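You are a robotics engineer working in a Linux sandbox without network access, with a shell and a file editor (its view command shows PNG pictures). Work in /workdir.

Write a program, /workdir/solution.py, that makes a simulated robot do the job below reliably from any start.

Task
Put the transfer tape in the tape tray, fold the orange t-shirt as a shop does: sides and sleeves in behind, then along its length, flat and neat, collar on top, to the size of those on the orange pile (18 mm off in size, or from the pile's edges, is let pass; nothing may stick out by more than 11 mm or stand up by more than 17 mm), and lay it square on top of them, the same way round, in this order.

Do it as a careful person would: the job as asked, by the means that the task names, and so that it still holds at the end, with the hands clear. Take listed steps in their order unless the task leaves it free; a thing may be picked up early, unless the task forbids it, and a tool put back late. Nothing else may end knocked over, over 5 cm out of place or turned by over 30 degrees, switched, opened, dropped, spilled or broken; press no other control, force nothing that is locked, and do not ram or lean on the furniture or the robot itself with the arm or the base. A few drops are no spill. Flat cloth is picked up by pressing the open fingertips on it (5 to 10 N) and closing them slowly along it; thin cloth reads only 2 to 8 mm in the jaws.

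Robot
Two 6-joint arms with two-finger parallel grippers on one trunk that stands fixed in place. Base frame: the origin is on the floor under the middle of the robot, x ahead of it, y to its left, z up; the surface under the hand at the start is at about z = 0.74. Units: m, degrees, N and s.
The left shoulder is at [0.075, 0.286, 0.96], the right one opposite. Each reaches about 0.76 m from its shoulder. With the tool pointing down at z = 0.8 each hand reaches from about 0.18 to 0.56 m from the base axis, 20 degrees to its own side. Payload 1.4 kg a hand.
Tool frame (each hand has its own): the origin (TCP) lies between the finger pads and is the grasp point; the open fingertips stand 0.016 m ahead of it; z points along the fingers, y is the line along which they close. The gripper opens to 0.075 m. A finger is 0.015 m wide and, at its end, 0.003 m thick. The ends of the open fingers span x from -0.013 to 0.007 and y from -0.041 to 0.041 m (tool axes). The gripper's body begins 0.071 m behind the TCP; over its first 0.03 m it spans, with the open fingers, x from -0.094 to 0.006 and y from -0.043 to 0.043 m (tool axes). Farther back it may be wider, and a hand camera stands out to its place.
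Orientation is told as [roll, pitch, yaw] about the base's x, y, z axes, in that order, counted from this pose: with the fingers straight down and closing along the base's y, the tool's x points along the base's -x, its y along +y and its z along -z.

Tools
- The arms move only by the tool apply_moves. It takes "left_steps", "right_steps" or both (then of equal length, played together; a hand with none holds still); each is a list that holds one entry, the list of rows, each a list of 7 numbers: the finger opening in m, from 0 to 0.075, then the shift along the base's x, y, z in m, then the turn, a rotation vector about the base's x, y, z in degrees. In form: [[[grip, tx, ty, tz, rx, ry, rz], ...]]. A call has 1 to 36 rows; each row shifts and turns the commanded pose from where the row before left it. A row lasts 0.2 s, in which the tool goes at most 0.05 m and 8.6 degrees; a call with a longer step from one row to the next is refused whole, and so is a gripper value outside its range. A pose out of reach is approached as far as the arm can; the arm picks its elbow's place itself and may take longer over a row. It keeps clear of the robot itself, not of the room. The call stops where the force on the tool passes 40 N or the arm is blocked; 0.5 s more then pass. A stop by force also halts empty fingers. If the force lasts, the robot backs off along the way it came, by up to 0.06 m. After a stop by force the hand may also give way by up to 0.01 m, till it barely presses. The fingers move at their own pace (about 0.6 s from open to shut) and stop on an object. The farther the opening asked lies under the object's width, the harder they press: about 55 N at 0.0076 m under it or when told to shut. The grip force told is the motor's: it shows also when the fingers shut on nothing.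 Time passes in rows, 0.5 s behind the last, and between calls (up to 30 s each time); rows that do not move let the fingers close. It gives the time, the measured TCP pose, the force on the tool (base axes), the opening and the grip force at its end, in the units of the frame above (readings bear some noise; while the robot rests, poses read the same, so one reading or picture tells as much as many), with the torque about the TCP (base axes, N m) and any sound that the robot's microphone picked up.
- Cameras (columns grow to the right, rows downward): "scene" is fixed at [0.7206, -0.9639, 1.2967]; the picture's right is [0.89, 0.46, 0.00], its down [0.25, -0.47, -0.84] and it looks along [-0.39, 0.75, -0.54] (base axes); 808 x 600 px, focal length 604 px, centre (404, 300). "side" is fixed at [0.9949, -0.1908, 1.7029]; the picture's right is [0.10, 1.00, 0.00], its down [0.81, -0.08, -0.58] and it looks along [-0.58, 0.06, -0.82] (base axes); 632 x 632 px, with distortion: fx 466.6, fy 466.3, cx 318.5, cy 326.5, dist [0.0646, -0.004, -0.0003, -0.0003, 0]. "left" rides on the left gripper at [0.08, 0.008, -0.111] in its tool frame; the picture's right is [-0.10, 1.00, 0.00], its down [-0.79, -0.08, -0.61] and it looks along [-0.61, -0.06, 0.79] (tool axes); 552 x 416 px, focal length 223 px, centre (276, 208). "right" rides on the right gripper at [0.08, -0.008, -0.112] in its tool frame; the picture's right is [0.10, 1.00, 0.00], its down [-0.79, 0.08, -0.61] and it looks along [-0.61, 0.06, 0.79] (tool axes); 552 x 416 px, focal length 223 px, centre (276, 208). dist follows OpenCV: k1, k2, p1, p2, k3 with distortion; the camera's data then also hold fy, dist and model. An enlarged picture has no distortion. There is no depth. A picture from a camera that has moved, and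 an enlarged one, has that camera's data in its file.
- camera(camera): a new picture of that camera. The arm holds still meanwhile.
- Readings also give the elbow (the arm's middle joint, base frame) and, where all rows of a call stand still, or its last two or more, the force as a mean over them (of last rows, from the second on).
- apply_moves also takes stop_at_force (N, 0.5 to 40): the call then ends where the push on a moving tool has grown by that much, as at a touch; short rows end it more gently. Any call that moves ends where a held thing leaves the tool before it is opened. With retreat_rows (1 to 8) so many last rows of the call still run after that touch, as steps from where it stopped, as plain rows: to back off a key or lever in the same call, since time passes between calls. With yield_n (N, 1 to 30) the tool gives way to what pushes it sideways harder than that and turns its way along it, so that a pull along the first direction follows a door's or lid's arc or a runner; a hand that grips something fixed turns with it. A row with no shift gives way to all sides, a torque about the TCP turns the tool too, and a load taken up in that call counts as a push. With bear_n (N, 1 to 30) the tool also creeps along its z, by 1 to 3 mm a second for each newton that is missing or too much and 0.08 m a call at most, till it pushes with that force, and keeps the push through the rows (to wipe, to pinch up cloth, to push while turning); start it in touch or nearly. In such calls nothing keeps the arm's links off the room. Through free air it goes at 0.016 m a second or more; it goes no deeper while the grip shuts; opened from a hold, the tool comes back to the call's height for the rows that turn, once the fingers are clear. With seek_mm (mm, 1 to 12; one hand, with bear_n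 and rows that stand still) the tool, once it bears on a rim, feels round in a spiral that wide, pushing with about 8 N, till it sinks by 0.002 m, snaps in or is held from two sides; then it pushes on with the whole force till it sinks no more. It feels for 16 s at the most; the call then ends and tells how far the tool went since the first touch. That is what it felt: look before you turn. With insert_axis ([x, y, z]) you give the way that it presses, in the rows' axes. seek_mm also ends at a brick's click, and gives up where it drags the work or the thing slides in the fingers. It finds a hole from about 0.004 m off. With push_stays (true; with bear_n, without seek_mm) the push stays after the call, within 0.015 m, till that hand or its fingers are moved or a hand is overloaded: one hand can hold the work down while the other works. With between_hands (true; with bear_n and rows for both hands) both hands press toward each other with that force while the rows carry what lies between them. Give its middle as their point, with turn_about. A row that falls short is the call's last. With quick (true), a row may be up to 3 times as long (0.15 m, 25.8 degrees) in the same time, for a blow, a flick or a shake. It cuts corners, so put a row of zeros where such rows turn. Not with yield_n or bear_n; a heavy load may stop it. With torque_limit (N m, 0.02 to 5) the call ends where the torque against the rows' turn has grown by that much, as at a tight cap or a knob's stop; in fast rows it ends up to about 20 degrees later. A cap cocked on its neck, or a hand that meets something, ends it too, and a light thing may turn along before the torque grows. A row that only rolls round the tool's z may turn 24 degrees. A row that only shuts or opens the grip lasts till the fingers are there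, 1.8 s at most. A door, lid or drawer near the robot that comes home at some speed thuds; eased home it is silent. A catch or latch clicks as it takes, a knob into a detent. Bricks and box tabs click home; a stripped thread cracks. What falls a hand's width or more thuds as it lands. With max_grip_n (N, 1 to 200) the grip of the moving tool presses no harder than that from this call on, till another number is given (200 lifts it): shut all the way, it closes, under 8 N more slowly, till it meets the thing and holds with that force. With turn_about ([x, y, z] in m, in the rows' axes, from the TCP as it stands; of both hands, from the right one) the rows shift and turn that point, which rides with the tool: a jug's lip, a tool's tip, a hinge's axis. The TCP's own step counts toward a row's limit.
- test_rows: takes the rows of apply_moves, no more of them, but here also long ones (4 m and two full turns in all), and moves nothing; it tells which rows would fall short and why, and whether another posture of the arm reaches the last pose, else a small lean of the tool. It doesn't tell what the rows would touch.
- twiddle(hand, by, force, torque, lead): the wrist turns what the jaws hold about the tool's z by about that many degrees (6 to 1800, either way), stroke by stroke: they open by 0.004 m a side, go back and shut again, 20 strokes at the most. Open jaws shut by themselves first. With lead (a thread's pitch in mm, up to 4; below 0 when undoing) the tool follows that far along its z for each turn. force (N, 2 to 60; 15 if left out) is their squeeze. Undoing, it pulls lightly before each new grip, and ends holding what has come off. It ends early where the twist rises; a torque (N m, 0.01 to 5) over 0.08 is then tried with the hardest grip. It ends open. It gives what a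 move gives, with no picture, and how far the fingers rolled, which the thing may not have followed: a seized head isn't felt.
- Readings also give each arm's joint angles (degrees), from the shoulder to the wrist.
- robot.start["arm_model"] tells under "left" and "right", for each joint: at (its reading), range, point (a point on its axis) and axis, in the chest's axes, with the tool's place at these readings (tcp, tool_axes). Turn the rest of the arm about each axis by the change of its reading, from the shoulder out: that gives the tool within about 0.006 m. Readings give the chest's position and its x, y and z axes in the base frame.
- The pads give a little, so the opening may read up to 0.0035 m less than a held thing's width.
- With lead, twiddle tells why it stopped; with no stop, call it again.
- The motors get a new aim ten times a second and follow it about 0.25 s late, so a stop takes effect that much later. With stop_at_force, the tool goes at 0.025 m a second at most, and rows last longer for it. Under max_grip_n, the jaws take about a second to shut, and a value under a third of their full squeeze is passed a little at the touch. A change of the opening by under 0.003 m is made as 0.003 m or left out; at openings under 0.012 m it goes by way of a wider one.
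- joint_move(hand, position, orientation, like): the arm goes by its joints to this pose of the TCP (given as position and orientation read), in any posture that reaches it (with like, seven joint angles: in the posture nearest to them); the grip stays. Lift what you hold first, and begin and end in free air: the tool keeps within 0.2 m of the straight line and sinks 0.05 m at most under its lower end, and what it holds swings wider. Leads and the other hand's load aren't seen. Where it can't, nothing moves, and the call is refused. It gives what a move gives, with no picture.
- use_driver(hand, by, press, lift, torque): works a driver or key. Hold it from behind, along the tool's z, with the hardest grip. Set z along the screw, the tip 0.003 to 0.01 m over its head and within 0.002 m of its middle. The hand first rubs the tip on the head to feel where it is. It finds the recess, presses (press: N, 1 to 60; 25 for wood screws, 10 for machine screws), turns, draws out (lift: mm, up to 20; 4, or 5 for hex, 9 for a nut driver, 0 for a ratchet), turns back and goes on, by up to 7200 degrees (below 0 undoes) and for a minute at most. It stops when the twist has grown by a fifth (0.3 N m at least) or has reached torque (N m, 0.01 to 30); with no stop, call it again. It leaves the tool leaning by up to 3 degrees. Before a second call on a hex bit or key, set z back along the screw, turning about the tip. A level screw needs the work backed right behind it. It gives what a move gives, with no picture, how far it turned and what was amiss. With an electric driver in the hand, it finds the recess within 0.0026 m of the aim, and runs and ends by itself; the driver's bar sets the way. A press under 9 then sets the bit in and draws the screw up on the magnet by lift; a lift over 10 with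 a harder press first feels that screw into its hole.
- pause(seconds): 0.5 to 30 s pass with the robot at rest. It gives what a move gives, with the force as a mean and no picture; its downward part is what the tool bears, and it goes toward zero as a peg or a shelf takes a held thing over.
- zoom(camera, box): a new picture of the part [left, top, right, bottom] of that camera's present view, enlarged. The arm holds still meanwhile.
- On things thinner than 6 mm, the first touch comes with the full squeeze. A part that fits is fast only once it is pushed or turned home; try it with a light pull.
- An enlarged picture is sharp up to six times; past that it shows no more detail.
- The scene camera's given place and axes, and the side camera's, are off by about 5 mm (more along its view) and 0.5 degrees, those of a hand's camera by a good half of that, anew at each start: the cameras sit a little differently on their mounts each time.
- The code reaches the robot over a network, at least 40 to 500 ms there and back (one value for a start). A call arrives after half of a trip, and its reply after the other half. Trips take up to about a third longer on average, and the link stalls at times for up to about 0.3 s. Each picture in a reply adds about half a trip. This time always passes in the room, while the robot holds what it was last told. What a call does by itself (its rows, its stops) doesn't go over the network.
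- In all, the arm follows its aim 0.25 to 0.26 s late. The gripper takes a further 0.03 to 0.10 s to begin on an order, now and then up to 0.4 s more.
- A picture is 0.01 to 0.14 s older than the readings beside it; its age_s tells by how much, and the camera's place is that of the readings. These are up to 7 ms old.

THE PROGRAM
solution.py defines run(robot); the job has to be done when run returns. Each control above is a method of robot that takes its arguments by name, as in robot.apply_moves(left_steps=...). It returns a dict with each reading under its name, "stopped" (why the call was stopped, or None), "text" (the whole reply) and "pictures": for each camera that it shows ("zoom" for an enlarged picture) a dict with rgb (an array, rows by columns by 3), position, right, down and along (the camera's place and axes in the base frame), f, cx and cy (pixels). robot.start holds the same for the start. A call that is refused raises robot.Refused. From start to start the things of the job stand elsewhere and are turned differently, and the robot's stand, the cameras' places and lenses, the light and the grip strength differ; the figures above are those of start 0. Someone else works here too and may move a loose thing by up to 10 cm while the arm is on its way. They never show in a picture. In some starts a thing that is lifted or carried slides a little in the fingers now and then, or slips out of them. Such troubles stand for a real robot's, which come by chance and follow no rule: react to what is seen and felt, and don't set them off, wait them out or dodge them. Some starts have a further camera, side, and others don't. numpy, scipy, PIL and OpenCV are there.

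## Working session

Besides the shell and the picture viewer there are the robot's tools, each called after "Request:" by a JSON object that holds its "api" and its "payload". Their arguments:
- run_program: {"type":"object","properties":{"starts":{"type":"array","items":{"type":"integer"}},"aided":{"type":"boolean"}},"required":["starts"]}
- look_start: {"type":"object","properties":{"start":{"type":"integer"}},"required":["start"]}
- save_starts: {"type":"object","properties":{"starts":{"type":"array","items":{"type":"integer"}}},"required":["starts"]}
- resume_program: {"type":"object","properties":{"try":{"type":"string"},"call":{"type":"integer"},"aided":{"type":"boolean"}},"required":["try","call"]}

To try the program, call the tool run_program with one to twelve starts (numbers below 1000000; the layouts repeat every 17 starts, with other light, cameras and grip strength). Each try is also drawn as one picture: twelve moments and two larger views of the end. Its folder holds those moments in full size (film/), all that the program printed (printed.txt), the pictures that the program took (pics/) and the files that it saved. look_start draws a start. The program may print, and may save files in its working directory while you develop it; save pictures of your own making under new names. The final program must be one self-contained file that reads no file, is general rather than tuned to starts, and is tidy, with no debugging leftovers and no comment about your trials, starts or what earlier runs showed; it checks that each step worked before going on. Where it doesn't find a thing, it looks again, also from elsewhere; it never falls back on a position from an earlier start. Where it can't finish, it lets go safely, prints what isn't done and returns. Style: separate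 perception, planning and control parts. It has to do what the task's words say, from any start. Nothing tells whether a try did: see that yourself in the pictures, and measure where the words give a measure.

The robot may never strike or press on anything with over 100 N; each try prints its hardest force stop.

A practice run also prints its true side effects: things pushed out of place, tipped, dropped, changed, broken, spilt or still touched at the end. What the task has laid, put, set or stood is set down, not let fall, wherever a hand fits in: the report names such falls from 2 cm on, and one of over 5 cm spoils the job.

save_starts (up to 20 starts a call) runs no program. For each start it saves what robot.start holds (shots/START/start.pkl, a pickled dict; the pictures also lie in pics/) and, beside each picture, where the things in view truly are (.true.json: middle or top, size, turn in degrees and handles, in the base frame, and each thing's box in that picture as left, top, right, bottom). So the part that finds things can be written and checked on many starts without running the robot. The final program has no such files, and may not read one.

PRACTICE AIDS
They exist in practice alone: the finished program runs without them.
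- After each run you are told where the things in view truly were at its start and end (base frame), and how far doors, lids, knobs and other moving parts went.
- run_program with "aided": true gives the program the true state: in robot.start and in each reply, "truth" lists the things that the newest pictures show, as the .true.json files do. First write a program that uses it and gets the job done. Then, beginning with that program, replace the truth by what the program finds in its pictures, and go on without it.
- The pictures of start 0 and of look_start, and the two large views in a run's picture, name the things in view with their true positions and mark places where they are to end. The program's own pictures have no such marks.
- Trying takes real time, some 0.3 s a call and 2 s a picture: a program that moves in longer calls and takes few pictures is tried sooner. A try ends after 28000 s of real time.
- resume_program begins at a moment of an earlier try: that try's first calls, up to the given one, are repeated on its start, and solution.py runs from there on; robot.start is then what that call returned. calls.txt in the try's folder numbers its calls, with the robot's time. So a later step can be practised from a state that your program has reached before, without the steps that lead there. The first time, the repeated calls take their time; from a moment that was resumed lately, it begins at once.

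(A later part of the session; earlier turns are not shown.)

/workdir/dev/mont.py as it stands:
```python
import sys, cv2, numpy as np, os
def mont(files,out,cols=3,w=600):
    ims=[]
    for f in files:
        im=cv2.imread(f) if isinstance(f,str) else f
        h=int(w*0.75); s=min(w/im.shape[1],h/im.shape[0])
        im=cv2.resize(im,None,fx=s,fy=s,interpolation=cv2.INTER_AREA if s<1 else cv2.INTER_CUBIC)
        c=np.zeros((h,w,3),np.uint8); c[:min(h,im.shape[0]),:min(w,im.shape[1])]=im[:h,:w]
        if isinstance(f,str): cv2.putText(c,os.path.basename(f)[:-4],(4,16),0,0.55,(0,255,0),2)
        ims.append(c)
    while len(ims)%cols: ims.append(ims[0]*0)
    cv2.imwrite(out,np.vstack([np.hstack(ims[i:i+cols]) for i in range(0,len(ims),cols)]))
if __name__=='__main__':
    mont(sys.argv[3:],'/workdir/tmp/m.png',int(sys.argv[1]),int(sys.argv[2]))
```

```bash
cd /workdir; for d in runs/017*; do echo $d; grep -E 'NOTE|STOP|plan|local|closed|lifted' $d/log.txt | cut -c1-260; done; cat runs/017_start7/log.txt | cut -c1-260; python3 dev/mont.py 6 330 runs/017*/z*_1.jpg
```

```text
runs/017_start0
   NOTE ['right hand out of reach, approached as far as the arm can: row 14 (row 14: the arm would meet the other arm; short by 0.01 m and 1.0 degrees)']
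   NOTE ['right hand out of reach, approached as far as the arm can: row 1 (row 1: the arm would meet the other arm; short by 0.01 m and 0.0 degrees)']
   NOTE ['right hand out of reach, approached as far as the arm can: row 1 (row 1: the arm would meet the other arm; short by 0.014 m and 1.0 degrees)']
   NOTE ['left hand out of reach, approached as far as the arm can: row 1 (row 1: the arm would meet the other arm; short by 0.026 m and 7.0 degrees)']
   NOTE ['left hand out of reach, approached as far as the arm can: row 1 (row 1: the arm would meet the other arm; short by 0.016 m and 3.0 degrees)']
   NOTE ['left hand out of reach, approached as far as the arm can: row 1 (row 1: the arm would meet the other arm; short by 0.003 m and 1.0 degrees)']
  plan spin fault 0.02 lean [8.0, 11.0, 0.0, 1.0, 2.0, 0.0]
  plan flip fault 0.08 lean [10.0, 42.0, 2.0, 8.0, 41.0, 2.0]
closed     t=68.0 rt=193 | l tip [0.5088, 0.1857, 0.74] o [0.4, -0.8, -95.0] F [-0.4, 0.1, 3.2] gap 0.0027 gf 55.1 | r tip [0.4765, -0.1942, 0.7412] o [-0.3, -1.5, 85.1] F [-1.0, -0.5, 4.4] gap 0.0032 gf 55.1
lifted     t=69.1 rt=203 | l tip [0.5042, 0.1872, 0.7582] o [2.7, -1.4, -94.3] F [2.3, -0.8, -0.8] gap 0.0027 gf 54.9 | r tip [0.4712, -0.1928, 0.7553] o [-2.3, -1.7, 86.1] F [0.4, -0.2, -0.2] gap 0.0032 gf 54.9
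     local {'corners': [[298, -159, 1], [225, 220, 12], [-11, 216, 18], [12, -258, 2]], 'own_corners': [[65, 228, 7], [213, 217, 2], [298, -159, 1], [152, -143, 30]], 'neck': [71, -246, 2]} 0.78
  plan over fault 0.00 lean [0.0, 0.0, 0.0, 0.0, 0.0, 0.0]
closed     t=94.2 rt=335 | l tip [0.4686, 0.1675, 0.7394] o [-0.2, -16.2, 0.2] F [-1.6, 0.1, 4.7] gap 0.0036 gf 22.7 | r tip [0.5415, -0.1659, 0.7422] o [-0.1, -16.1, 0.0] F [-1.0, -0.1, 4.8] gap 0.0034 gf 16.6
lifted     t=95.8 rt=350 | l tip [0.4664, 0.1666, 0.7403] o [-0.2, -15.5, -0.2] F [1.3, 1.7, 1.4] gap 0.0036 gf 23.1 | r tip [0.5293, -0.1702, 0.7446] o [-0.5, -13.9, 0.1] F [-1.9, -0.8, 0.4] gap 0.0034 gf 16.7
runs/017_start12
  plan spin fault 0.03 lean [13.0, 19.0, 1.0, 2.0, 5.0, 0.0]
  plan flip fault 19.95 lean [28.0, 49.0, 26.0, 46.0, 43.0, 75.0]
   NOTE ["left hand out of reach, approached as far as the arm can: row 9 (row 9: the arm would meet the robot's body; short by 0.015 m and 3.0 degrees)"]
   NOTE ["left hand out of reach, approached as far as the arm can: row 1 (row 1: the arm would meet the robot's body; short by 0.007 m and 1.0 degrees)"]
closed     t=58.6 rt=223 | l tip [0.1694, 0.184, 0.8242] o [-10.2, 26.8, -4.6] F [0.2, -1.0, -1.1] gap 0.0000 gf 42.1 | r tip [0.2764, 0.0818, 0.8174] o [-12.0, -38.6, 121.2] F [-0.1, -1.1, -0.5] gap 0.0000 gf 41.2
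   NOTE ["left hand out of reach, approached as far as the arm can: row 1 (row 1: the arm would meet the robot's body; short by 0.013 m and 3.0 degrees)"]
lifted     t=59.5 rt=224 | l tip [0.1696, 0.1841, 0.8242] o [-10.2, 26.8, -4.6] F [-0.2, -0.6, -0.1] gap 0.0000 gf 41.4 | r tip [0.2756, 0.1, 0.8146] o [-15.7, -37.7, 127.1] F [0.1, 0.0, 0.4] gap 0.0000 gf 41.6
   NOTE ["left hand out of reach, approached as far as the arm can: row 1 (row 1: the arm would meet the robot's body; short by 0.014 m and 1.0 degrees)"]
   NOTE ["left hand out of reach, approached as far as the arm can: row 1 (row 1: the arm would meet the robot's body; short by 0.027 m and 6.0 degrees)"]
     local {'corners': [[192, 334, 36], [113, 403, 11], [-132, 194, 3], [39, 17, 2]], 'own_corners': [[39, 17, 2], [28, 195, 21], [142, 372, 1], [-128, 206, 1]], 'neck': [96, 361, 25]} 0.805
  plan over fault 49.46 lean [12.0, 27.0, 14.0, 61.0, 42.0, 56.0]
   NOTE ['right hand out of reach, approached as far as the arm can: row 10 (row 10: the arm would meet the other arm; short by 0.025 m and 2.0 degrees)']
   NOTE ['stopped in row 1 (left hand): the arm was blocked (arm near the other arm); the commanded pose is now the measured one']
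STOPPED stopped in row 1 (left hand): the arm was blocked (arm near the other arm); the commanded pose is now the measured one
closed     t=77.0 rt=244 | l tip [0.3079, 0.1608, 0.821] o [1.7, -5.5, -10.5] F [1.6, -0.4, 0.3] gap 0.0000 gf 42.0 | r tip [0.3663, 0.077, 0.8242] o [7.1, -36.7, 50.3] F [-0.2, 0.1, -0.1] gap 0.0000 gf 41.6
   NOTE ['left hand out of reach, approached as far as the arm can: row 1 (row 1: the arm would meet the other arm; short by 0.011 m and 1.0 degrees)', 'right hand out of reach, approached as far as the arm can: row 1 (row 1: the arm would meet the other arm; 
lifted     t=78.7 rt=246 | l tip [0.3078, 0.1607, 0.8209] o [1.8, -5.5, -10.5] F [0.7, -0.1, -0.3] gap 0.0000 gf 41.5 | r tip [0.3665, 0.0798, 0.8216] o [7.7, -36.5, 49.5] F [-0.2, 0.1, 1.1] gap 0.0000 gf 41.8
   NOTE ['left hand out of reach, approached as far as the arm can: row 1 (row 1: the arm would meet the other arm; short by 0.009 m and 1.0 degrees)', 'right hand out of reach, approached as far as the arm can: row 1 (row 1: the arm would meet the other arm; 
STOPPED stopped in row 1 (left hand): the arm was blocked (arm near the other arm); the commanded pose is now the measured one
     local {'corners': [[192, 334, 36], [113, 403, 11], [-132, 194, 3], [39, 17, 2]], 'own_corners': [[39, 17, 2], [28, 195, 21], [142, 372, 1], [-128, 206, 1]], 'neck': [96, 361, 25]} 0.805
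runs/017_start14
  plan spin fault 0.02 lean [0.0, 0.0, 0.0, 4.0, 11.0, 0.0]
  plan flip fault 0.08 lean [0.0, 39.0, 2.0, 20.0, 45.0, 2.0]
closed     t=51.9 rt=132 | l tip [0.5143, 0.3061, 0.7411] o [0.6, 1.0, -94.9] F [-1.3, 0.1, 4.8] gap 0.0029 gf 57.7 | r tip [0.4813, -0.0732, 0.7421] o [-0.1, -3.3, 85.4] F [-0.8, 0.0, 5.5] gap 0.0032 gf 58.0
lifted     t=52.9 rt=140 | l tip [0.5085, 0.3034, 0.7583] o [2.1, 0.1, -94.2] F [1.7, 0.8, -0.5] gap 0.0029 gf 57.9 | r tip [0.4771, -0.073, 0.7557] o [-3.3, -4.4, 86.6] F [1.7, 1.0, -0.7] gap 0.0032 gf 58.5
     local {'corners': [[280, -168, 8], [231, 233, 2], [-16, 224, 10], [0, -236, 11]], 'own_corners': [[65, 234, 10], [220, 232, 2], [295, -137, 1], [153, -152, 14]], 'neck': [83, -240, 11]} 0.768
  plan over fault 0.00 lean [0.0, 0.0, 0.0, 0.0, 3.0, 0.0]
closed     t=77.4 rt=276 | l tip [0.4788, 0.3077, 0.7405] o [-0.1, -15.6, -0.1] F [-1.8, -0.7, 5.6] gap 0.0038 gf 23.5 | r tip [0.5506, -0.0298, 0.7442] o [0.4, -18.8, 0.0] F [-0.6, -0.9, 4.0] gap 0.0032 gf 13.6
lifted     t=78.6 rt=288 | l tip [0.4784, 0.3079, 0.7415] o [-0.1, -15.4, -0.1] F [0.3, 0.3, 1.1] gap 0.0038 gf 23.6 | r tip [0.5319, -0.0361, 0.7509] o [-0.1, -16.0, -0.2] F [0.7, 0.8, -0.4] gap 0.0029 gf 12.7
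     local {'corners': [[165, -223, 5], [246, 222, 3], [-18, 228, 10], [5, -235, 11]], 'own_corners': [[64, 238, 8], [236, 224, 2], [172, -125, 14], [152, -146, 9]], 'neck': [88, -237, 12]} 0.79
runs/017_start16
  plan spin fault 0.02 lean [8.0, 12.0, 0.0, 3.0, 6.0, 0.0]
  plan flip fault 0.08 lean [5.0, 40.0, 2.0, 13.0, 43.0, 2.0]
closed     t=54.8 rt=155 | l tip [0.5178, 0.2363, 0.7394] o [0.4, 0.2, -97.0] F [-0.4, -1.7, 6.0] gap 0.0030 gf 56.5 | r tip [0.4725, -0.1417, 0.7432] o [-0.5, -2.5, 82.8] F [0.2, -0.2, 6.0] gap 0.0029 gf 56.1
lifted     t=55.7 rt=165 | l tip [0.5111, 0.2361, 0.7563] o [2.1, -0.1, -96.2] F [1.2, -0.5, -0.8] gap 0.0030 gf 56.4 | r tip [0.4665, -0.1436, 0.7571] o [-2.3, -3.1, 84.2] F [1.3, 0.0, -0.1] gap 0.0029 gf 56.2
     local {'corners': [[296, -164, 10], [236, 230, 10], [-10, 222, 23], [5, -237, 12]], 'own_corners': [[63, 234, 8], [219, 227, 2], [292, -138, 1], [165, -151, 9]], 'neck': [83, -241, 12]} 0.772
  plan over fault 0.00 lean [0.0, 0.0, 0.0, 0.0, 0.0, 0.0]
closed     t=80.3 rt=328 | l tip [0.4806, 0.2395, 0.7407] o [-0.6, -16.0, 0.3] F [-1.1, 0.3, 5.6] gap 0.0030 gf 56.1 | r tip [0.543, -0.0959, 0.7451] o [0.1, -15.4, -0.4] F [-2.3, -0.7, 4.6] gap 0.0035 gf 20.4
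lifted     t=81.8 rt=343 | l tip [0.4772, 0.2384, 0.7416] o [-0.3, -15.3, 0.1] F [2.8, -0.9, 1.6] gap 0.0030 gf 55.9 | r tip [0.5337, -0.0952, 0.7482] o [-0.1, -14.4, 0.1] F [-1.7, -1.1, -0.6] gap 0.0035 gf 20.4
     local {'corners': [[251, 216, 2], [-1, 233, 18], [10, -233, 12], [136, -253, 7]], 'own_corners': [[69, 239, 9], [240, 218, 2], [197, -139, 17], [170, -146, 5]], 'neck': [89, -237, 11]} 0.783
runs/017_start3
   NOTE ['right hand out of reach, approached as far as the arm can: row 13 (row 13: the arm would meet the other arm; short by 0.017 m and 0.0 degrees)']
   NOTE ['right hand out of reach, approached as far as the arm can: row 2 (row 2: the arm would meet the other arm; short by 0.03 m and 0.0 degrees)']
   NOTE ['left hand out of reach, approached as far as the arm can: row 1 (row 1: the arm would meet the other arm; short by 0.032 m and 7.0 degrees)']
   NOTE ['left hand out of reach, approached as far as the arm can: row 1 (row 1: the arm would meet the other arm; short by 0.016 m and 3.0 degrees)']
   NOTE ['left hand out of reach, approached as far as the arm can: row 1 (row 1: the arm would meet the other arm; short by 0.009 m and 2.0 degrees)']
  plan spin fault 0.02 lean [6.0, 9.0, 0.0, 5.0, 10.0, 0.0]
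  plan flip fault 0.08 lean [1.0, 39.0, 2.0, 20.0, 45.0, 2.0]
closed     t=66.1 rt=181 | l tip [0.5319, 0.2908, 0.7377] o [0.3, 1.4, -97.1] F [-0.1, -0.7, 4.4] gap 0.0020 gf 58.0 | r tip [0.485, -0.0872, 0.742] o [-0.6, -3.6, 83.1] F [-1.3, -0.5, 3.8] gap 0.0046 gf 6.1
lifted     t=67.9 rt=195 | l tip [0.5253, 0.2898, 0.7597] o [2.4, 0.2, -95.9] F [2.4, -1.2, -0.3] gap 0.0020 gf 58.4 | r tip [0.477, -0.09, 0.7561] o [-2.8, -4.6, 84.0] F [0.2, 0.2, -0.8] gap 0.0029 gf 58.3
     local {'corners': [[297, 151, 2], [0, 222, 2], [-3, -223, 22], [281, -157, 10]], 'own_corners': [[81, 220, 5], [261, 178, 2], [270, -153, 1], [159, -146, 17]], 'neck': [85, -241, 2]} 0.785
  plan over fault 0.00 lean [0.0, 0.0, 0.0, 0.0, 0.0, 0.0]
closed     t=94.2 rt=343 | l tip [0.5227, 0.2525, 0.7401] o [0.0, -16.1, 0.2] F [-1.0, 0.1, 4.2] gap 0.0020 gf 15.9 | r tip [0.5241, -0.0468, 0.7428] o [0.5, -16.1, -0.2] F [-1.0, -0.2, 3.9] gap 0.0029 gf 57.5
lifted     t=95.7 rt=355 | l tip [0.5096, 0.2552, 0.7417] o [0.2, -13.9, 0.2] F [-0.3, 0.3, 0.6] gap 0.0018 gf 16.1 | r tip [0.5179, -0.0489, 0.7437] o [0.1, -15.4, -0.1] F [2.1, 1.9, 1.8] gap 0.0029 gf 58.0
     local {'corners': [[289, 159, 2], [1, 224, 2], [-3, -223, 22], [174, -237, 9]], 'own_corners': [[84, 221, 5], [252, 186, 3], [209, -145, 1], [146, -142, 16]], 'neck': [84, -242, 2]} 0.794
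runs/017_start7
   NOTE ['right hand out of reach, approached as far as the arm can: row 10 (row 10: the arm would meet the other arm; short by 0.046 m and 7.0 degrees)']
   NOTE ['right hand out of reach, approached as far as the arm can: row 1 (row 1: the arm would meet the other arm; short by 0.011 m and 1.0 degrees)']
   NOTE ['right hand out of reach, approached as far as the arm can: row 1 (row 1: the arm would meet the other arm; short by 0.026 m and 3.0 degrees)']
   NOTE ['left hand out of reach, approached as far as the arm can: row 1 (row 1: the arm would meet the other arm; short by 0.038 m and 8.0 degrees)']
   NOTE ['left hand out of reach, approached as far as the arm can: row 1 (row 1: the arm would meet the other arm; short by 0.014 m and 3.0 degrees)']
   NOTE ['left hand out of reach, approached as far as the arm can: row 1 (row 1: the arm would meet the other arm; short by 0.029 m and 6.0 degrees)']
   NOTE ['left hand out of reach, approached as far as the arm can: row 1 (row 1: the arm would meet the other arm; short by 0.011 m and 0.0 degrees)']
   NOTE ['left hand out of reach, approached as far as the arm can: row 1 (row 1: the arm would meet the other arm; short by 0.04 m and 0.0 degrees)', 'stopped in row 1 (left hand): the arm was blocked (arm near the other arm); the commanded pose is now the me
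STOPPED stopped in row 1 (left hand): the arm was blocked (arm near the other arm); the commanded pose is now the measured one
  plan spin fault 0.02 lean [11.0, 15.0, 0.0, 1.0, 1.0, 0.0]
   NOTE ['left hand out of reach, approached as far as the arm can: row 1 (row 1: the arm would meet the other arm; short by 0.014 m and 2.0 degrees)']
  plan flip fault 0.08 lean [12.0, 43.0, 2.0, 7.0, 41.0, 2.0]
closed     t=62.3 rt=229 | l tip [0.509, 0.1855, 0.7422] o [0.6, -0.7, -95.8] F [-0.9, 0.4, 5.2] gap 0.0046 gf 10.8 | r tip [0.4741, -0.1933, 0.7402] o [-0.3, -1.1, 84.4] F [-0.6, 0.9, 5.8] gap 0.0027 gf 52.3
lifted     t=63.2 rt=236 | l tip [0.5035, 0.1847, 0.7579] o [2.7, -1.2, -94.5] F [0.9, -1.1, -0.6] gap 0.0046 gf 9.7 | r tip [0.465, -0.1946, 0.7579] o [-2.6, -1.7, 85.2] F [2.0, 0.6, -1.0] gap 0.0027 gf 52.1
     local {'corners': [[305, -159, 7], [242, 216, 2], [-5, 217, 9], [19, -265, 12]], 'own_corners': [[71, 222, 7], [220, 214, 2], [287, -167, 1], [170, -157, 15]], 'neck': [76, -251, 2]} 0.776
  plan over fault 0.00 lean [0.0, 0.0, 0.0, 0.0, 0.0, 0.0]
closed     t=82.0 rt=326 | l tip [0.4801, 0.1546, 0.7426] o [-0.3, -15.8, 0.0] F [-1.0, 0.1, 4.9] gap 0.0030 gf 51.7 | r tip [0.5388, -0.196, 0.7444] o [0.5, -15.9, -0.1] F [-1.5, -0.2, 4.7] gap 0.0023 gf 52.3
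lifted     t=83.2 rt=336 | l tip [0.4795, 0.1545, 0.7433] o [-0.4, -15.6, 0.1] F [0.3, 0.6, 3.2] gap 0.0030 gf 52.1 | r tip [0.5284, -0.1976, 0.7465] o [0.0, -14.3, 0.1] F [1.0, 0.2, -0.6] gap 0.0023 gf 52.5
     local {'corners': [[251, 205, 5], [0, 224, 9], [21, -264, 13], [134, -264, 2]], 'own_corners': [[76, 227, 7], [231, 207, 2], [199, -166, 6], [161, -148, 5]], 'neck': [78, -250, 2]} 0.784
/workdir/runs/017_start7
{}
tape       t=5.7 rt=5 | r tip [0.4372, -0.3571, 0.7439] o [0.1, 0.4, -8.7] F [0.0, 0.5, -0.6] gap 0.0502 gf 9.6
   NOTE ['right hand out of reach, approached as far as the arm can: row 10 (row 10: the arm would meet the other arm; short by 0.046 m and 7.0 degrees)']
   NOTE ['right hand out of reach, approached as far as the arm can: row 1 (row 1: the arm would meet the other arm; short by 0.011 m and 1.0 degrees)']
down       t=9.1 rt=7 | r tip [0.3683, -0.0475, 0.8404] o [0.1, -0.2, 38.3] F [-1.7, -1.2, -0.1] gap 0.0502 gf 9.8
   NOTE ['right hand out of reach, approached as far as the arm can: row 1 (row 1: the arm would meet the other arm; short by 0.026 m and 3.0 degrees)']
   NOTE ['left hand out of reach, approached as far as the arm can: row 1 (row 1: the arm would meet the other arm; short by 0.038 m and 8.0 degrees)']
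   NOTE ['left hand out of reach, approached as far as the arm can: row 1 (row 1: the arm would meet the other arm; short by 0.014 m and 3.0 degrees)']
tape       t=18.0 rt=15 | l tip [0.2667, 0.0667, 0.9938] o [0.3, -0.2, 0.0] F [-0.2, -0.4, -0.2] gap 0.0000 gf 0.0
   NOTE ['left hand out of reach, approached as far as the arm can: row 1 (row 1: the arm would meet the other arm; short by 0.029 m and 6.0 degrees)']
   NOTE ['left hand out of reach, approached as far as the arm can: row 1 (row 1: the arm would meet the other arm; short by 0.011 m and 0.0 degrees)']
down       t=19.6 rt=17 | l tip [0.27, 0.0631, 0.9892] o [0.3, -0.1, -1.2] F [-0.2, 0.4, -0.3] gap 0.0000 gf 0.0
   NOTE ['left hand out of reach, approached as far as the arm can: row 1 (row 1: the arm would meet the other arm; short by 0.04 m and 0.0 degrees)', 'stopped in row 1 (left hand): the arm was blocked (arm near the other arm); the commanded pose is now the me
STOPPED stopped in row 1 (left hand): the arm was blocked (arm near the other arm); the commanded pose is now the measured one
  plan spin fault 0.02 lean [11.0, 15.0, 0.0, 1.0, 1.0, 0.0]
   NOTE ['left hand out of reach, approached as far as the arm can: row 1 (row 1: the arm would meet the other arm; short by 0.014 m and 2.0 degrees)']
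bear       t=30.7 rt=31 | l tip [0.5616, 0.0396, 0.7449] o [0.1, -19.4, -34.7] F [0.4, 0.1, 3.7] gap 0.0699 gf 0.1 | r tip [0.269, -0.2488, 0.7439] o [0.1, -0.6, -65.1] F [-0.1, -1.0, 4.2] gap 0.0699 gf 0.0
turned     t=36.7 rt=74 | l tip [0.2575, 0.0828, 0.7435] o [-2.5, -0.8, 56.3] F [2.5, 0.7, 6.3] gap 0.0699 gf 0.1 | r tip [0.534, -0.2003, 0.7425] o [0.0, -1.5, 25.6] F [-3.9, -0.9, 2.9] gap 0.0699 gf 0.1
  PIC spun {'corners': [[0.66, -0.198, 0.743], [0.591, 0.194, 0.742], [0.227, 0.203, 0.743], [0.303, -0.253, 0.742]], 'own_corners': [[0.591, 0.194, 0.742], [0.227, 0.203, 0.743], [0.123, -0.086, 0.742], [0.652, -0.207, 0.743]], 'neck': [0.364, -0.248, 0.742],
  plan flip fault 0.08 lean [12.0, 43.0, 2.0, 7.0, 41.0, 2.0]
over       t=44.9 rt=94 | l tip [0.5074, 0.1853, 0.7502] o [0.0, -0.9, -95.9] F [-0.9, 1.1, 1.4] gap 0.0350 gf 0.0 | r tip [0.468, -0.1938, 0.748] o [0.4, -1.1, 84.2] F [-1.2, -0.5, 0.1] gap 0.0350 gf 0.0
bear       t=46.7 rt=104 | l tip [0.5079, 0.1848, 0.7422] o [0.3, -0.9, -95.9] F [0.3, 0.1, 4.0] gap 0.0350 gf 0.4 | r tip [0.4708, -0.1923, 0.7406] o [0.1, -1.3, 84.2] F [-0.6, 0.8, 4.5] gap 0.0350 gf 0.0
closed     t=62.3 rt=229 | l tip [0.509, 0.1855, 0.7422] o [0.6, -0.7, -95.8] F [-0.9, 0.4, 5.2] gap 0.0046 gf 10.8 | r tip [0.4741, -0.1933, 0.7402] o [-0.3, -1.1, 84.4] F [-0.6, 0.9, 5.8] gap 0.0027 gf 52.3
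lifted     t=63.2 rt=236 | l tip [0.5035, 0.1847, 0.7579] o [2.7, -1.2, -94.5] F [0.9, -1.1, -0.6] gap 0.0046 gf 9.7 | r tip [0.465, -0.1946, 0.7579] o [-2.6, -1.7, 85.2] F [2.0, 0.6, -1.0] gap 0.0027 gf 52.1
hang       t=66.9 rt=258 | l tip [0.5803, 0.1591, 1.1264] o [43.1, -9.8, -96.6] F [2.0, -0.3, 0.1] gap 0.0046 gf 9.8 | r tip [0.5768, -0.2144, 1.1286] o [-40.0, -4.6, 94.3] F [1.2, 1.2, 0.5] gap 0.0027 gf 52.1
  PIC hang {'corners': [[0.596, -0.307, 0.99], [0.601, 0.178, 1.074], [0.571, 0.17, 1.132], [0.573, -0.3, 1.101]], 'own_corners': [[0.601, 0.178, 1.074], [0.588, 0.177, 0.857], [0.575, -0.212, 0.767], [0.627, -0.182, 0.973]], 'neck': [0.579, -0.286, 1.043], 't
laid       t=71.5 rt=288 | l tip [0.2744, 0.1629, 0.7541] o [4.9, -2.1, -90.2] F [-1.6, -0.4, 0.3] gap 0.0042 gf 8.4 | r tip [0.2725, -0.2158, 0.7586] o [-4.8, -0.9, 90.5] F [0.3, 0.1, 0.7] gap 0.0027 gf 51.7
  PIC flipped {'corners': [[0.575, -0.203, 0.747], [0.512, 0.172, 0.742], [0.265, 0.173, 0.749], [0.289, -0.309, 0.752]], 'own_corners': [[0.341, 0.178, 0.747], [0.49, 0.17, 0.742], [0.557, -0.211, 0.741], [0.44, -0.201, 0.755]], 'neck': [0.346, -0.295, 0.742]
     local {'corners': [[305, -159, 7], [242, 216, 2], [-5, 217, 9], [19, -265, 12]], 'own_corners': [[71, 222, 7], [220, 214, 2], [287, -167, 1], [170, -157, 15]], 'neck': [76, -251, 2]} 0.776
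left [0.476 0.156 0.742] -0.008500000000000028
right [ 0.536 -0.197  0.742] 0.051500000000000025
  plan over fault 0.00 lean [0.0, 0.0, 0.0, 0.0, 0.0, 0.0]
over       t=78.9 rt=308 | l tip [0.4749, 0.157, 0.7499] o [-0.1, -14.9, 0.1] F [-1.4, -0.3, 0.2] gap 0.0300 gf 0.1 | r tip [0.5344, -0.1982, 0.7496] o [0.0, -15.0, -0.1] F [-0.5, -0.1, -0.2] gap 0.0296 gf 0.1
bear       t=80.7 rt=318 | l tip [0.4767, 0.156, 0.7424] o [-0.1, -15.2, 0.0] F [-0.8, 0.1, 5.3] gap 0.0300 gf 0.1 | r tip [0.5361, -0.1973, 0.7445] o [0.1, -15.4, -0.1] F [-1.9, -0.5, 5.2] gap 0.0296 gf 0.2
closed     t=82.0 rt=326 | l tip [0.4801, 0.1546, 0.7426] o [-0.3, -15.8, 0.0] F [-1.0, 0.1, 4.9] gap 0.0030 gf 51.7 | r tip [0.5388, -0.196, 0.7444] o [0.5, -15.9, -0.1] F [-1.5, -0.2, 4.7] gap 0.0023 gf 52.3
  PIC opinch {'corners': [[0.562, -0.212, 0.741], [0.509, 0.164, 0.752], [0.27, 0.18, 0.749], [0.291, -0.308, 0.753]], 'own_corners': [[0.346, 0.183, 0.747], [0.492, 0.155, 0.742], [0.565, -0.202, 0.741], [0.442, -0.199, 0.754]], 'neck': [0.347, -0.294, 0.742]
lifted     t=83.2 rt=336 | l tip [0.4795, 0.1545, 0.7433] o [-0.4, -15.6, 0.1] F [0.3, 0.6, 3.2] gap 0.0030 gf 52.1 | r tip [0.5284, -0.1976, 0.7465] o [0.0, -14.3, 0.1] F [1.0, 0.2, -0.6] gap 0.0023 gf 52.5
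laid       t=85.3 rt=349 | l tip [0.4832, 0.1547, 0.7562] o [0.3, -13.4, -0.1] F [-1.0, -1.2, 0.1] gap 0.0030 gf 52.0 | r tip [0.4335, -0.1931, 0.7623] o [0.8, -15.1, 0.0] F [1.7, 1.8, 0.0] gap 0.0023 gf 52.3
  PIC olaid {'corners': [[0.513, 0.16, 0.764], [0.27, 0.18, 0.749], [0.291, -0.308, 0.753], [0.404, -0.309, 0.742]], 'own_corners': [[0.346, 0.183, 0.747], [0.495, 0.154, 0.754], [0.464, -0.198, 0.758], [0.43, -0.193, 0.744]], 'neck': [0.347, -0.294, 0.742], '
  PIC strip {'corners': [[0.521, 0.161, 0.745], [0.27, 0.18, 0.749], [0.291, -0.308, 0.753], [0.404, -0.308, 0.742]], 'own_corners': [[0.346, 0.183, 0.747], [0.501, 0.163, 0.742], [0.469, -0.21, 0.746], [0.431, -0.192, 0.745]], 'neck': [0.348, -0.294, 0.742], 
     local {'corners': [[251, 205, 5], [0, 224, 9], [21, -264, 13], [134, -264, 2]], 'own_corners': [[76, 227, 7], [231, 207, 2], [199, -166, 6], [161, -148, 5]], 'neck': [78, -250, 2]} 0.784
```

View /workdir/tmp/m.png

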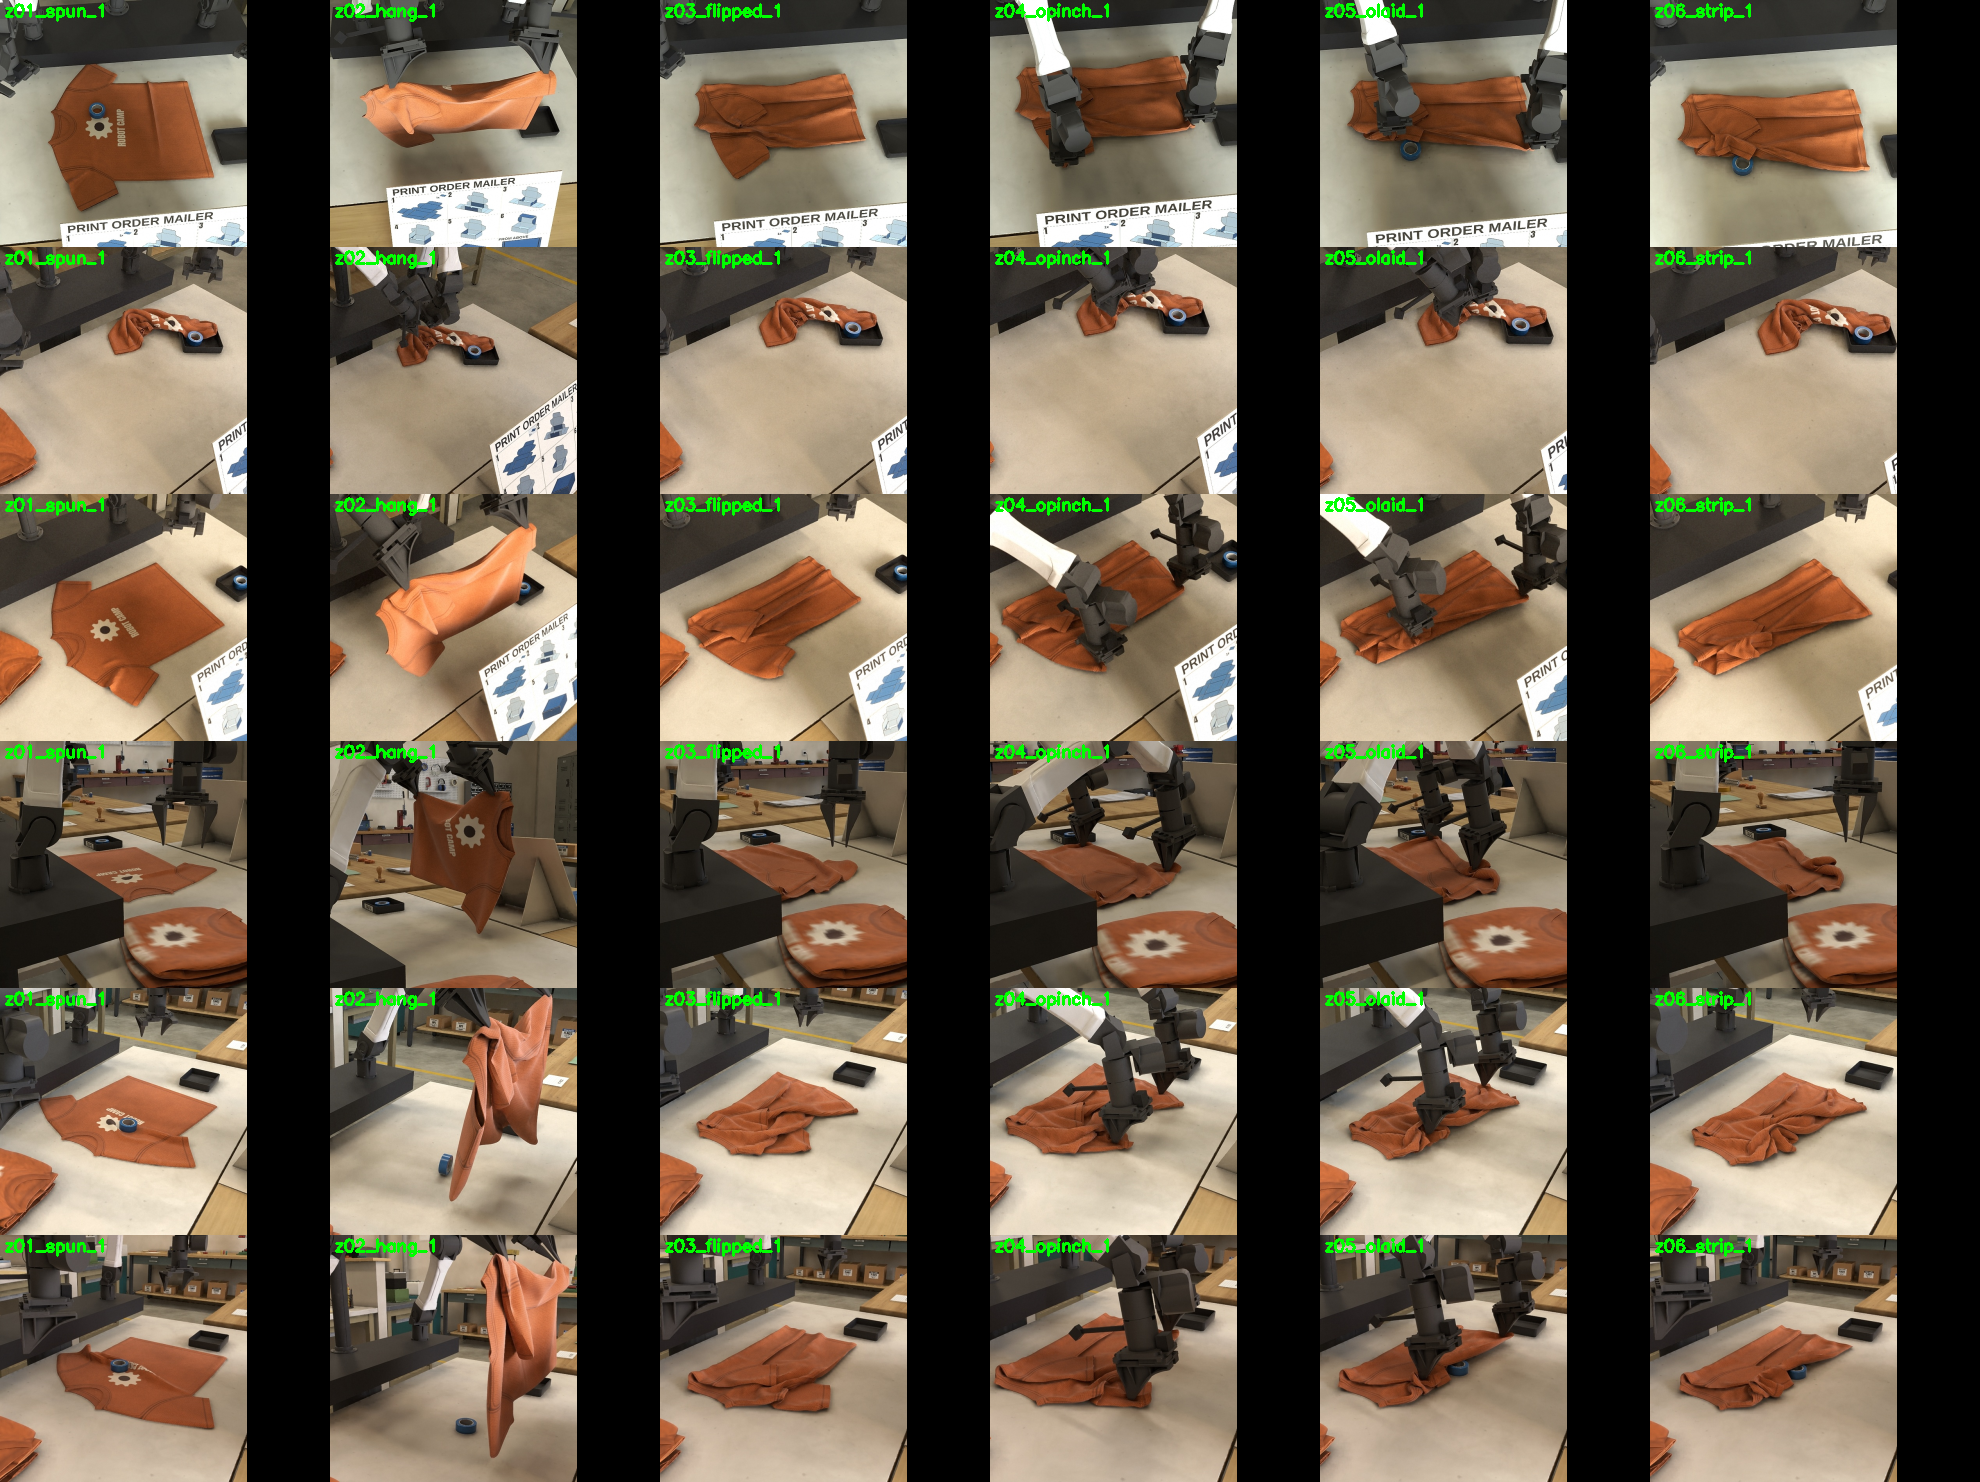

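```bash
cd /workdir; ls; ls dev; ls runs | tail -30; wc -l dev/*.py
```

```text
dev
pics
runs
shots
solution.py
start0
tmp
core.py
e1.py
e10.py
e11.py
e12.py
e13.py
e2.py
e3.py
e4.py
e5.py
e6.py
e7.py
e7b.py
e8.py
e9.py
kin.py
lib1.py
lib2.py
lib3.py
lib4.py
mont.py
ortho_m.py
plan.py
sig.py
sigs.py
vis.py
003_start1
003_start11
003_start16
003_start3
004_start0
004_start16
004_start3
004_start7
006_start16
006_start24
006_start33
006_start41
006_start50
006_start7
007_start41
008_start41
009_start41
010_start41
011_start41
012_start41
013_start41
014_start41
015_start41
016_start41
017_start0
017_start12
017_start14
017_start16
017_start3
017_start7
  112 dev/core.py
   14 dev/e1.py
   27 dev/e10.py
   27 dev/e11.py
   19 dev/e12.py
   17 dev/e13.py
   33 dev/e2.py
   18 dev/e3.py
   27 dev/e4.py
    9 dev/e5.py
   23 dev/e6.py
   21 dev/e7.py
   18 dev/e7b.py
   19 dev/e8.py
   26 dev/e9.py
   33 dev/kin.py
   77 dev/lib1.py
  122 dev/lib2.py
   27 dev/lib3.py
   95 dev/lib4.py
   14 dev/mont.py
   10 dev/ortho_m.py
   71 dev/plan.py
    2 dev/sig.py
    1 dev/sigs.py
   17 dev/vis.py
  879 total
```

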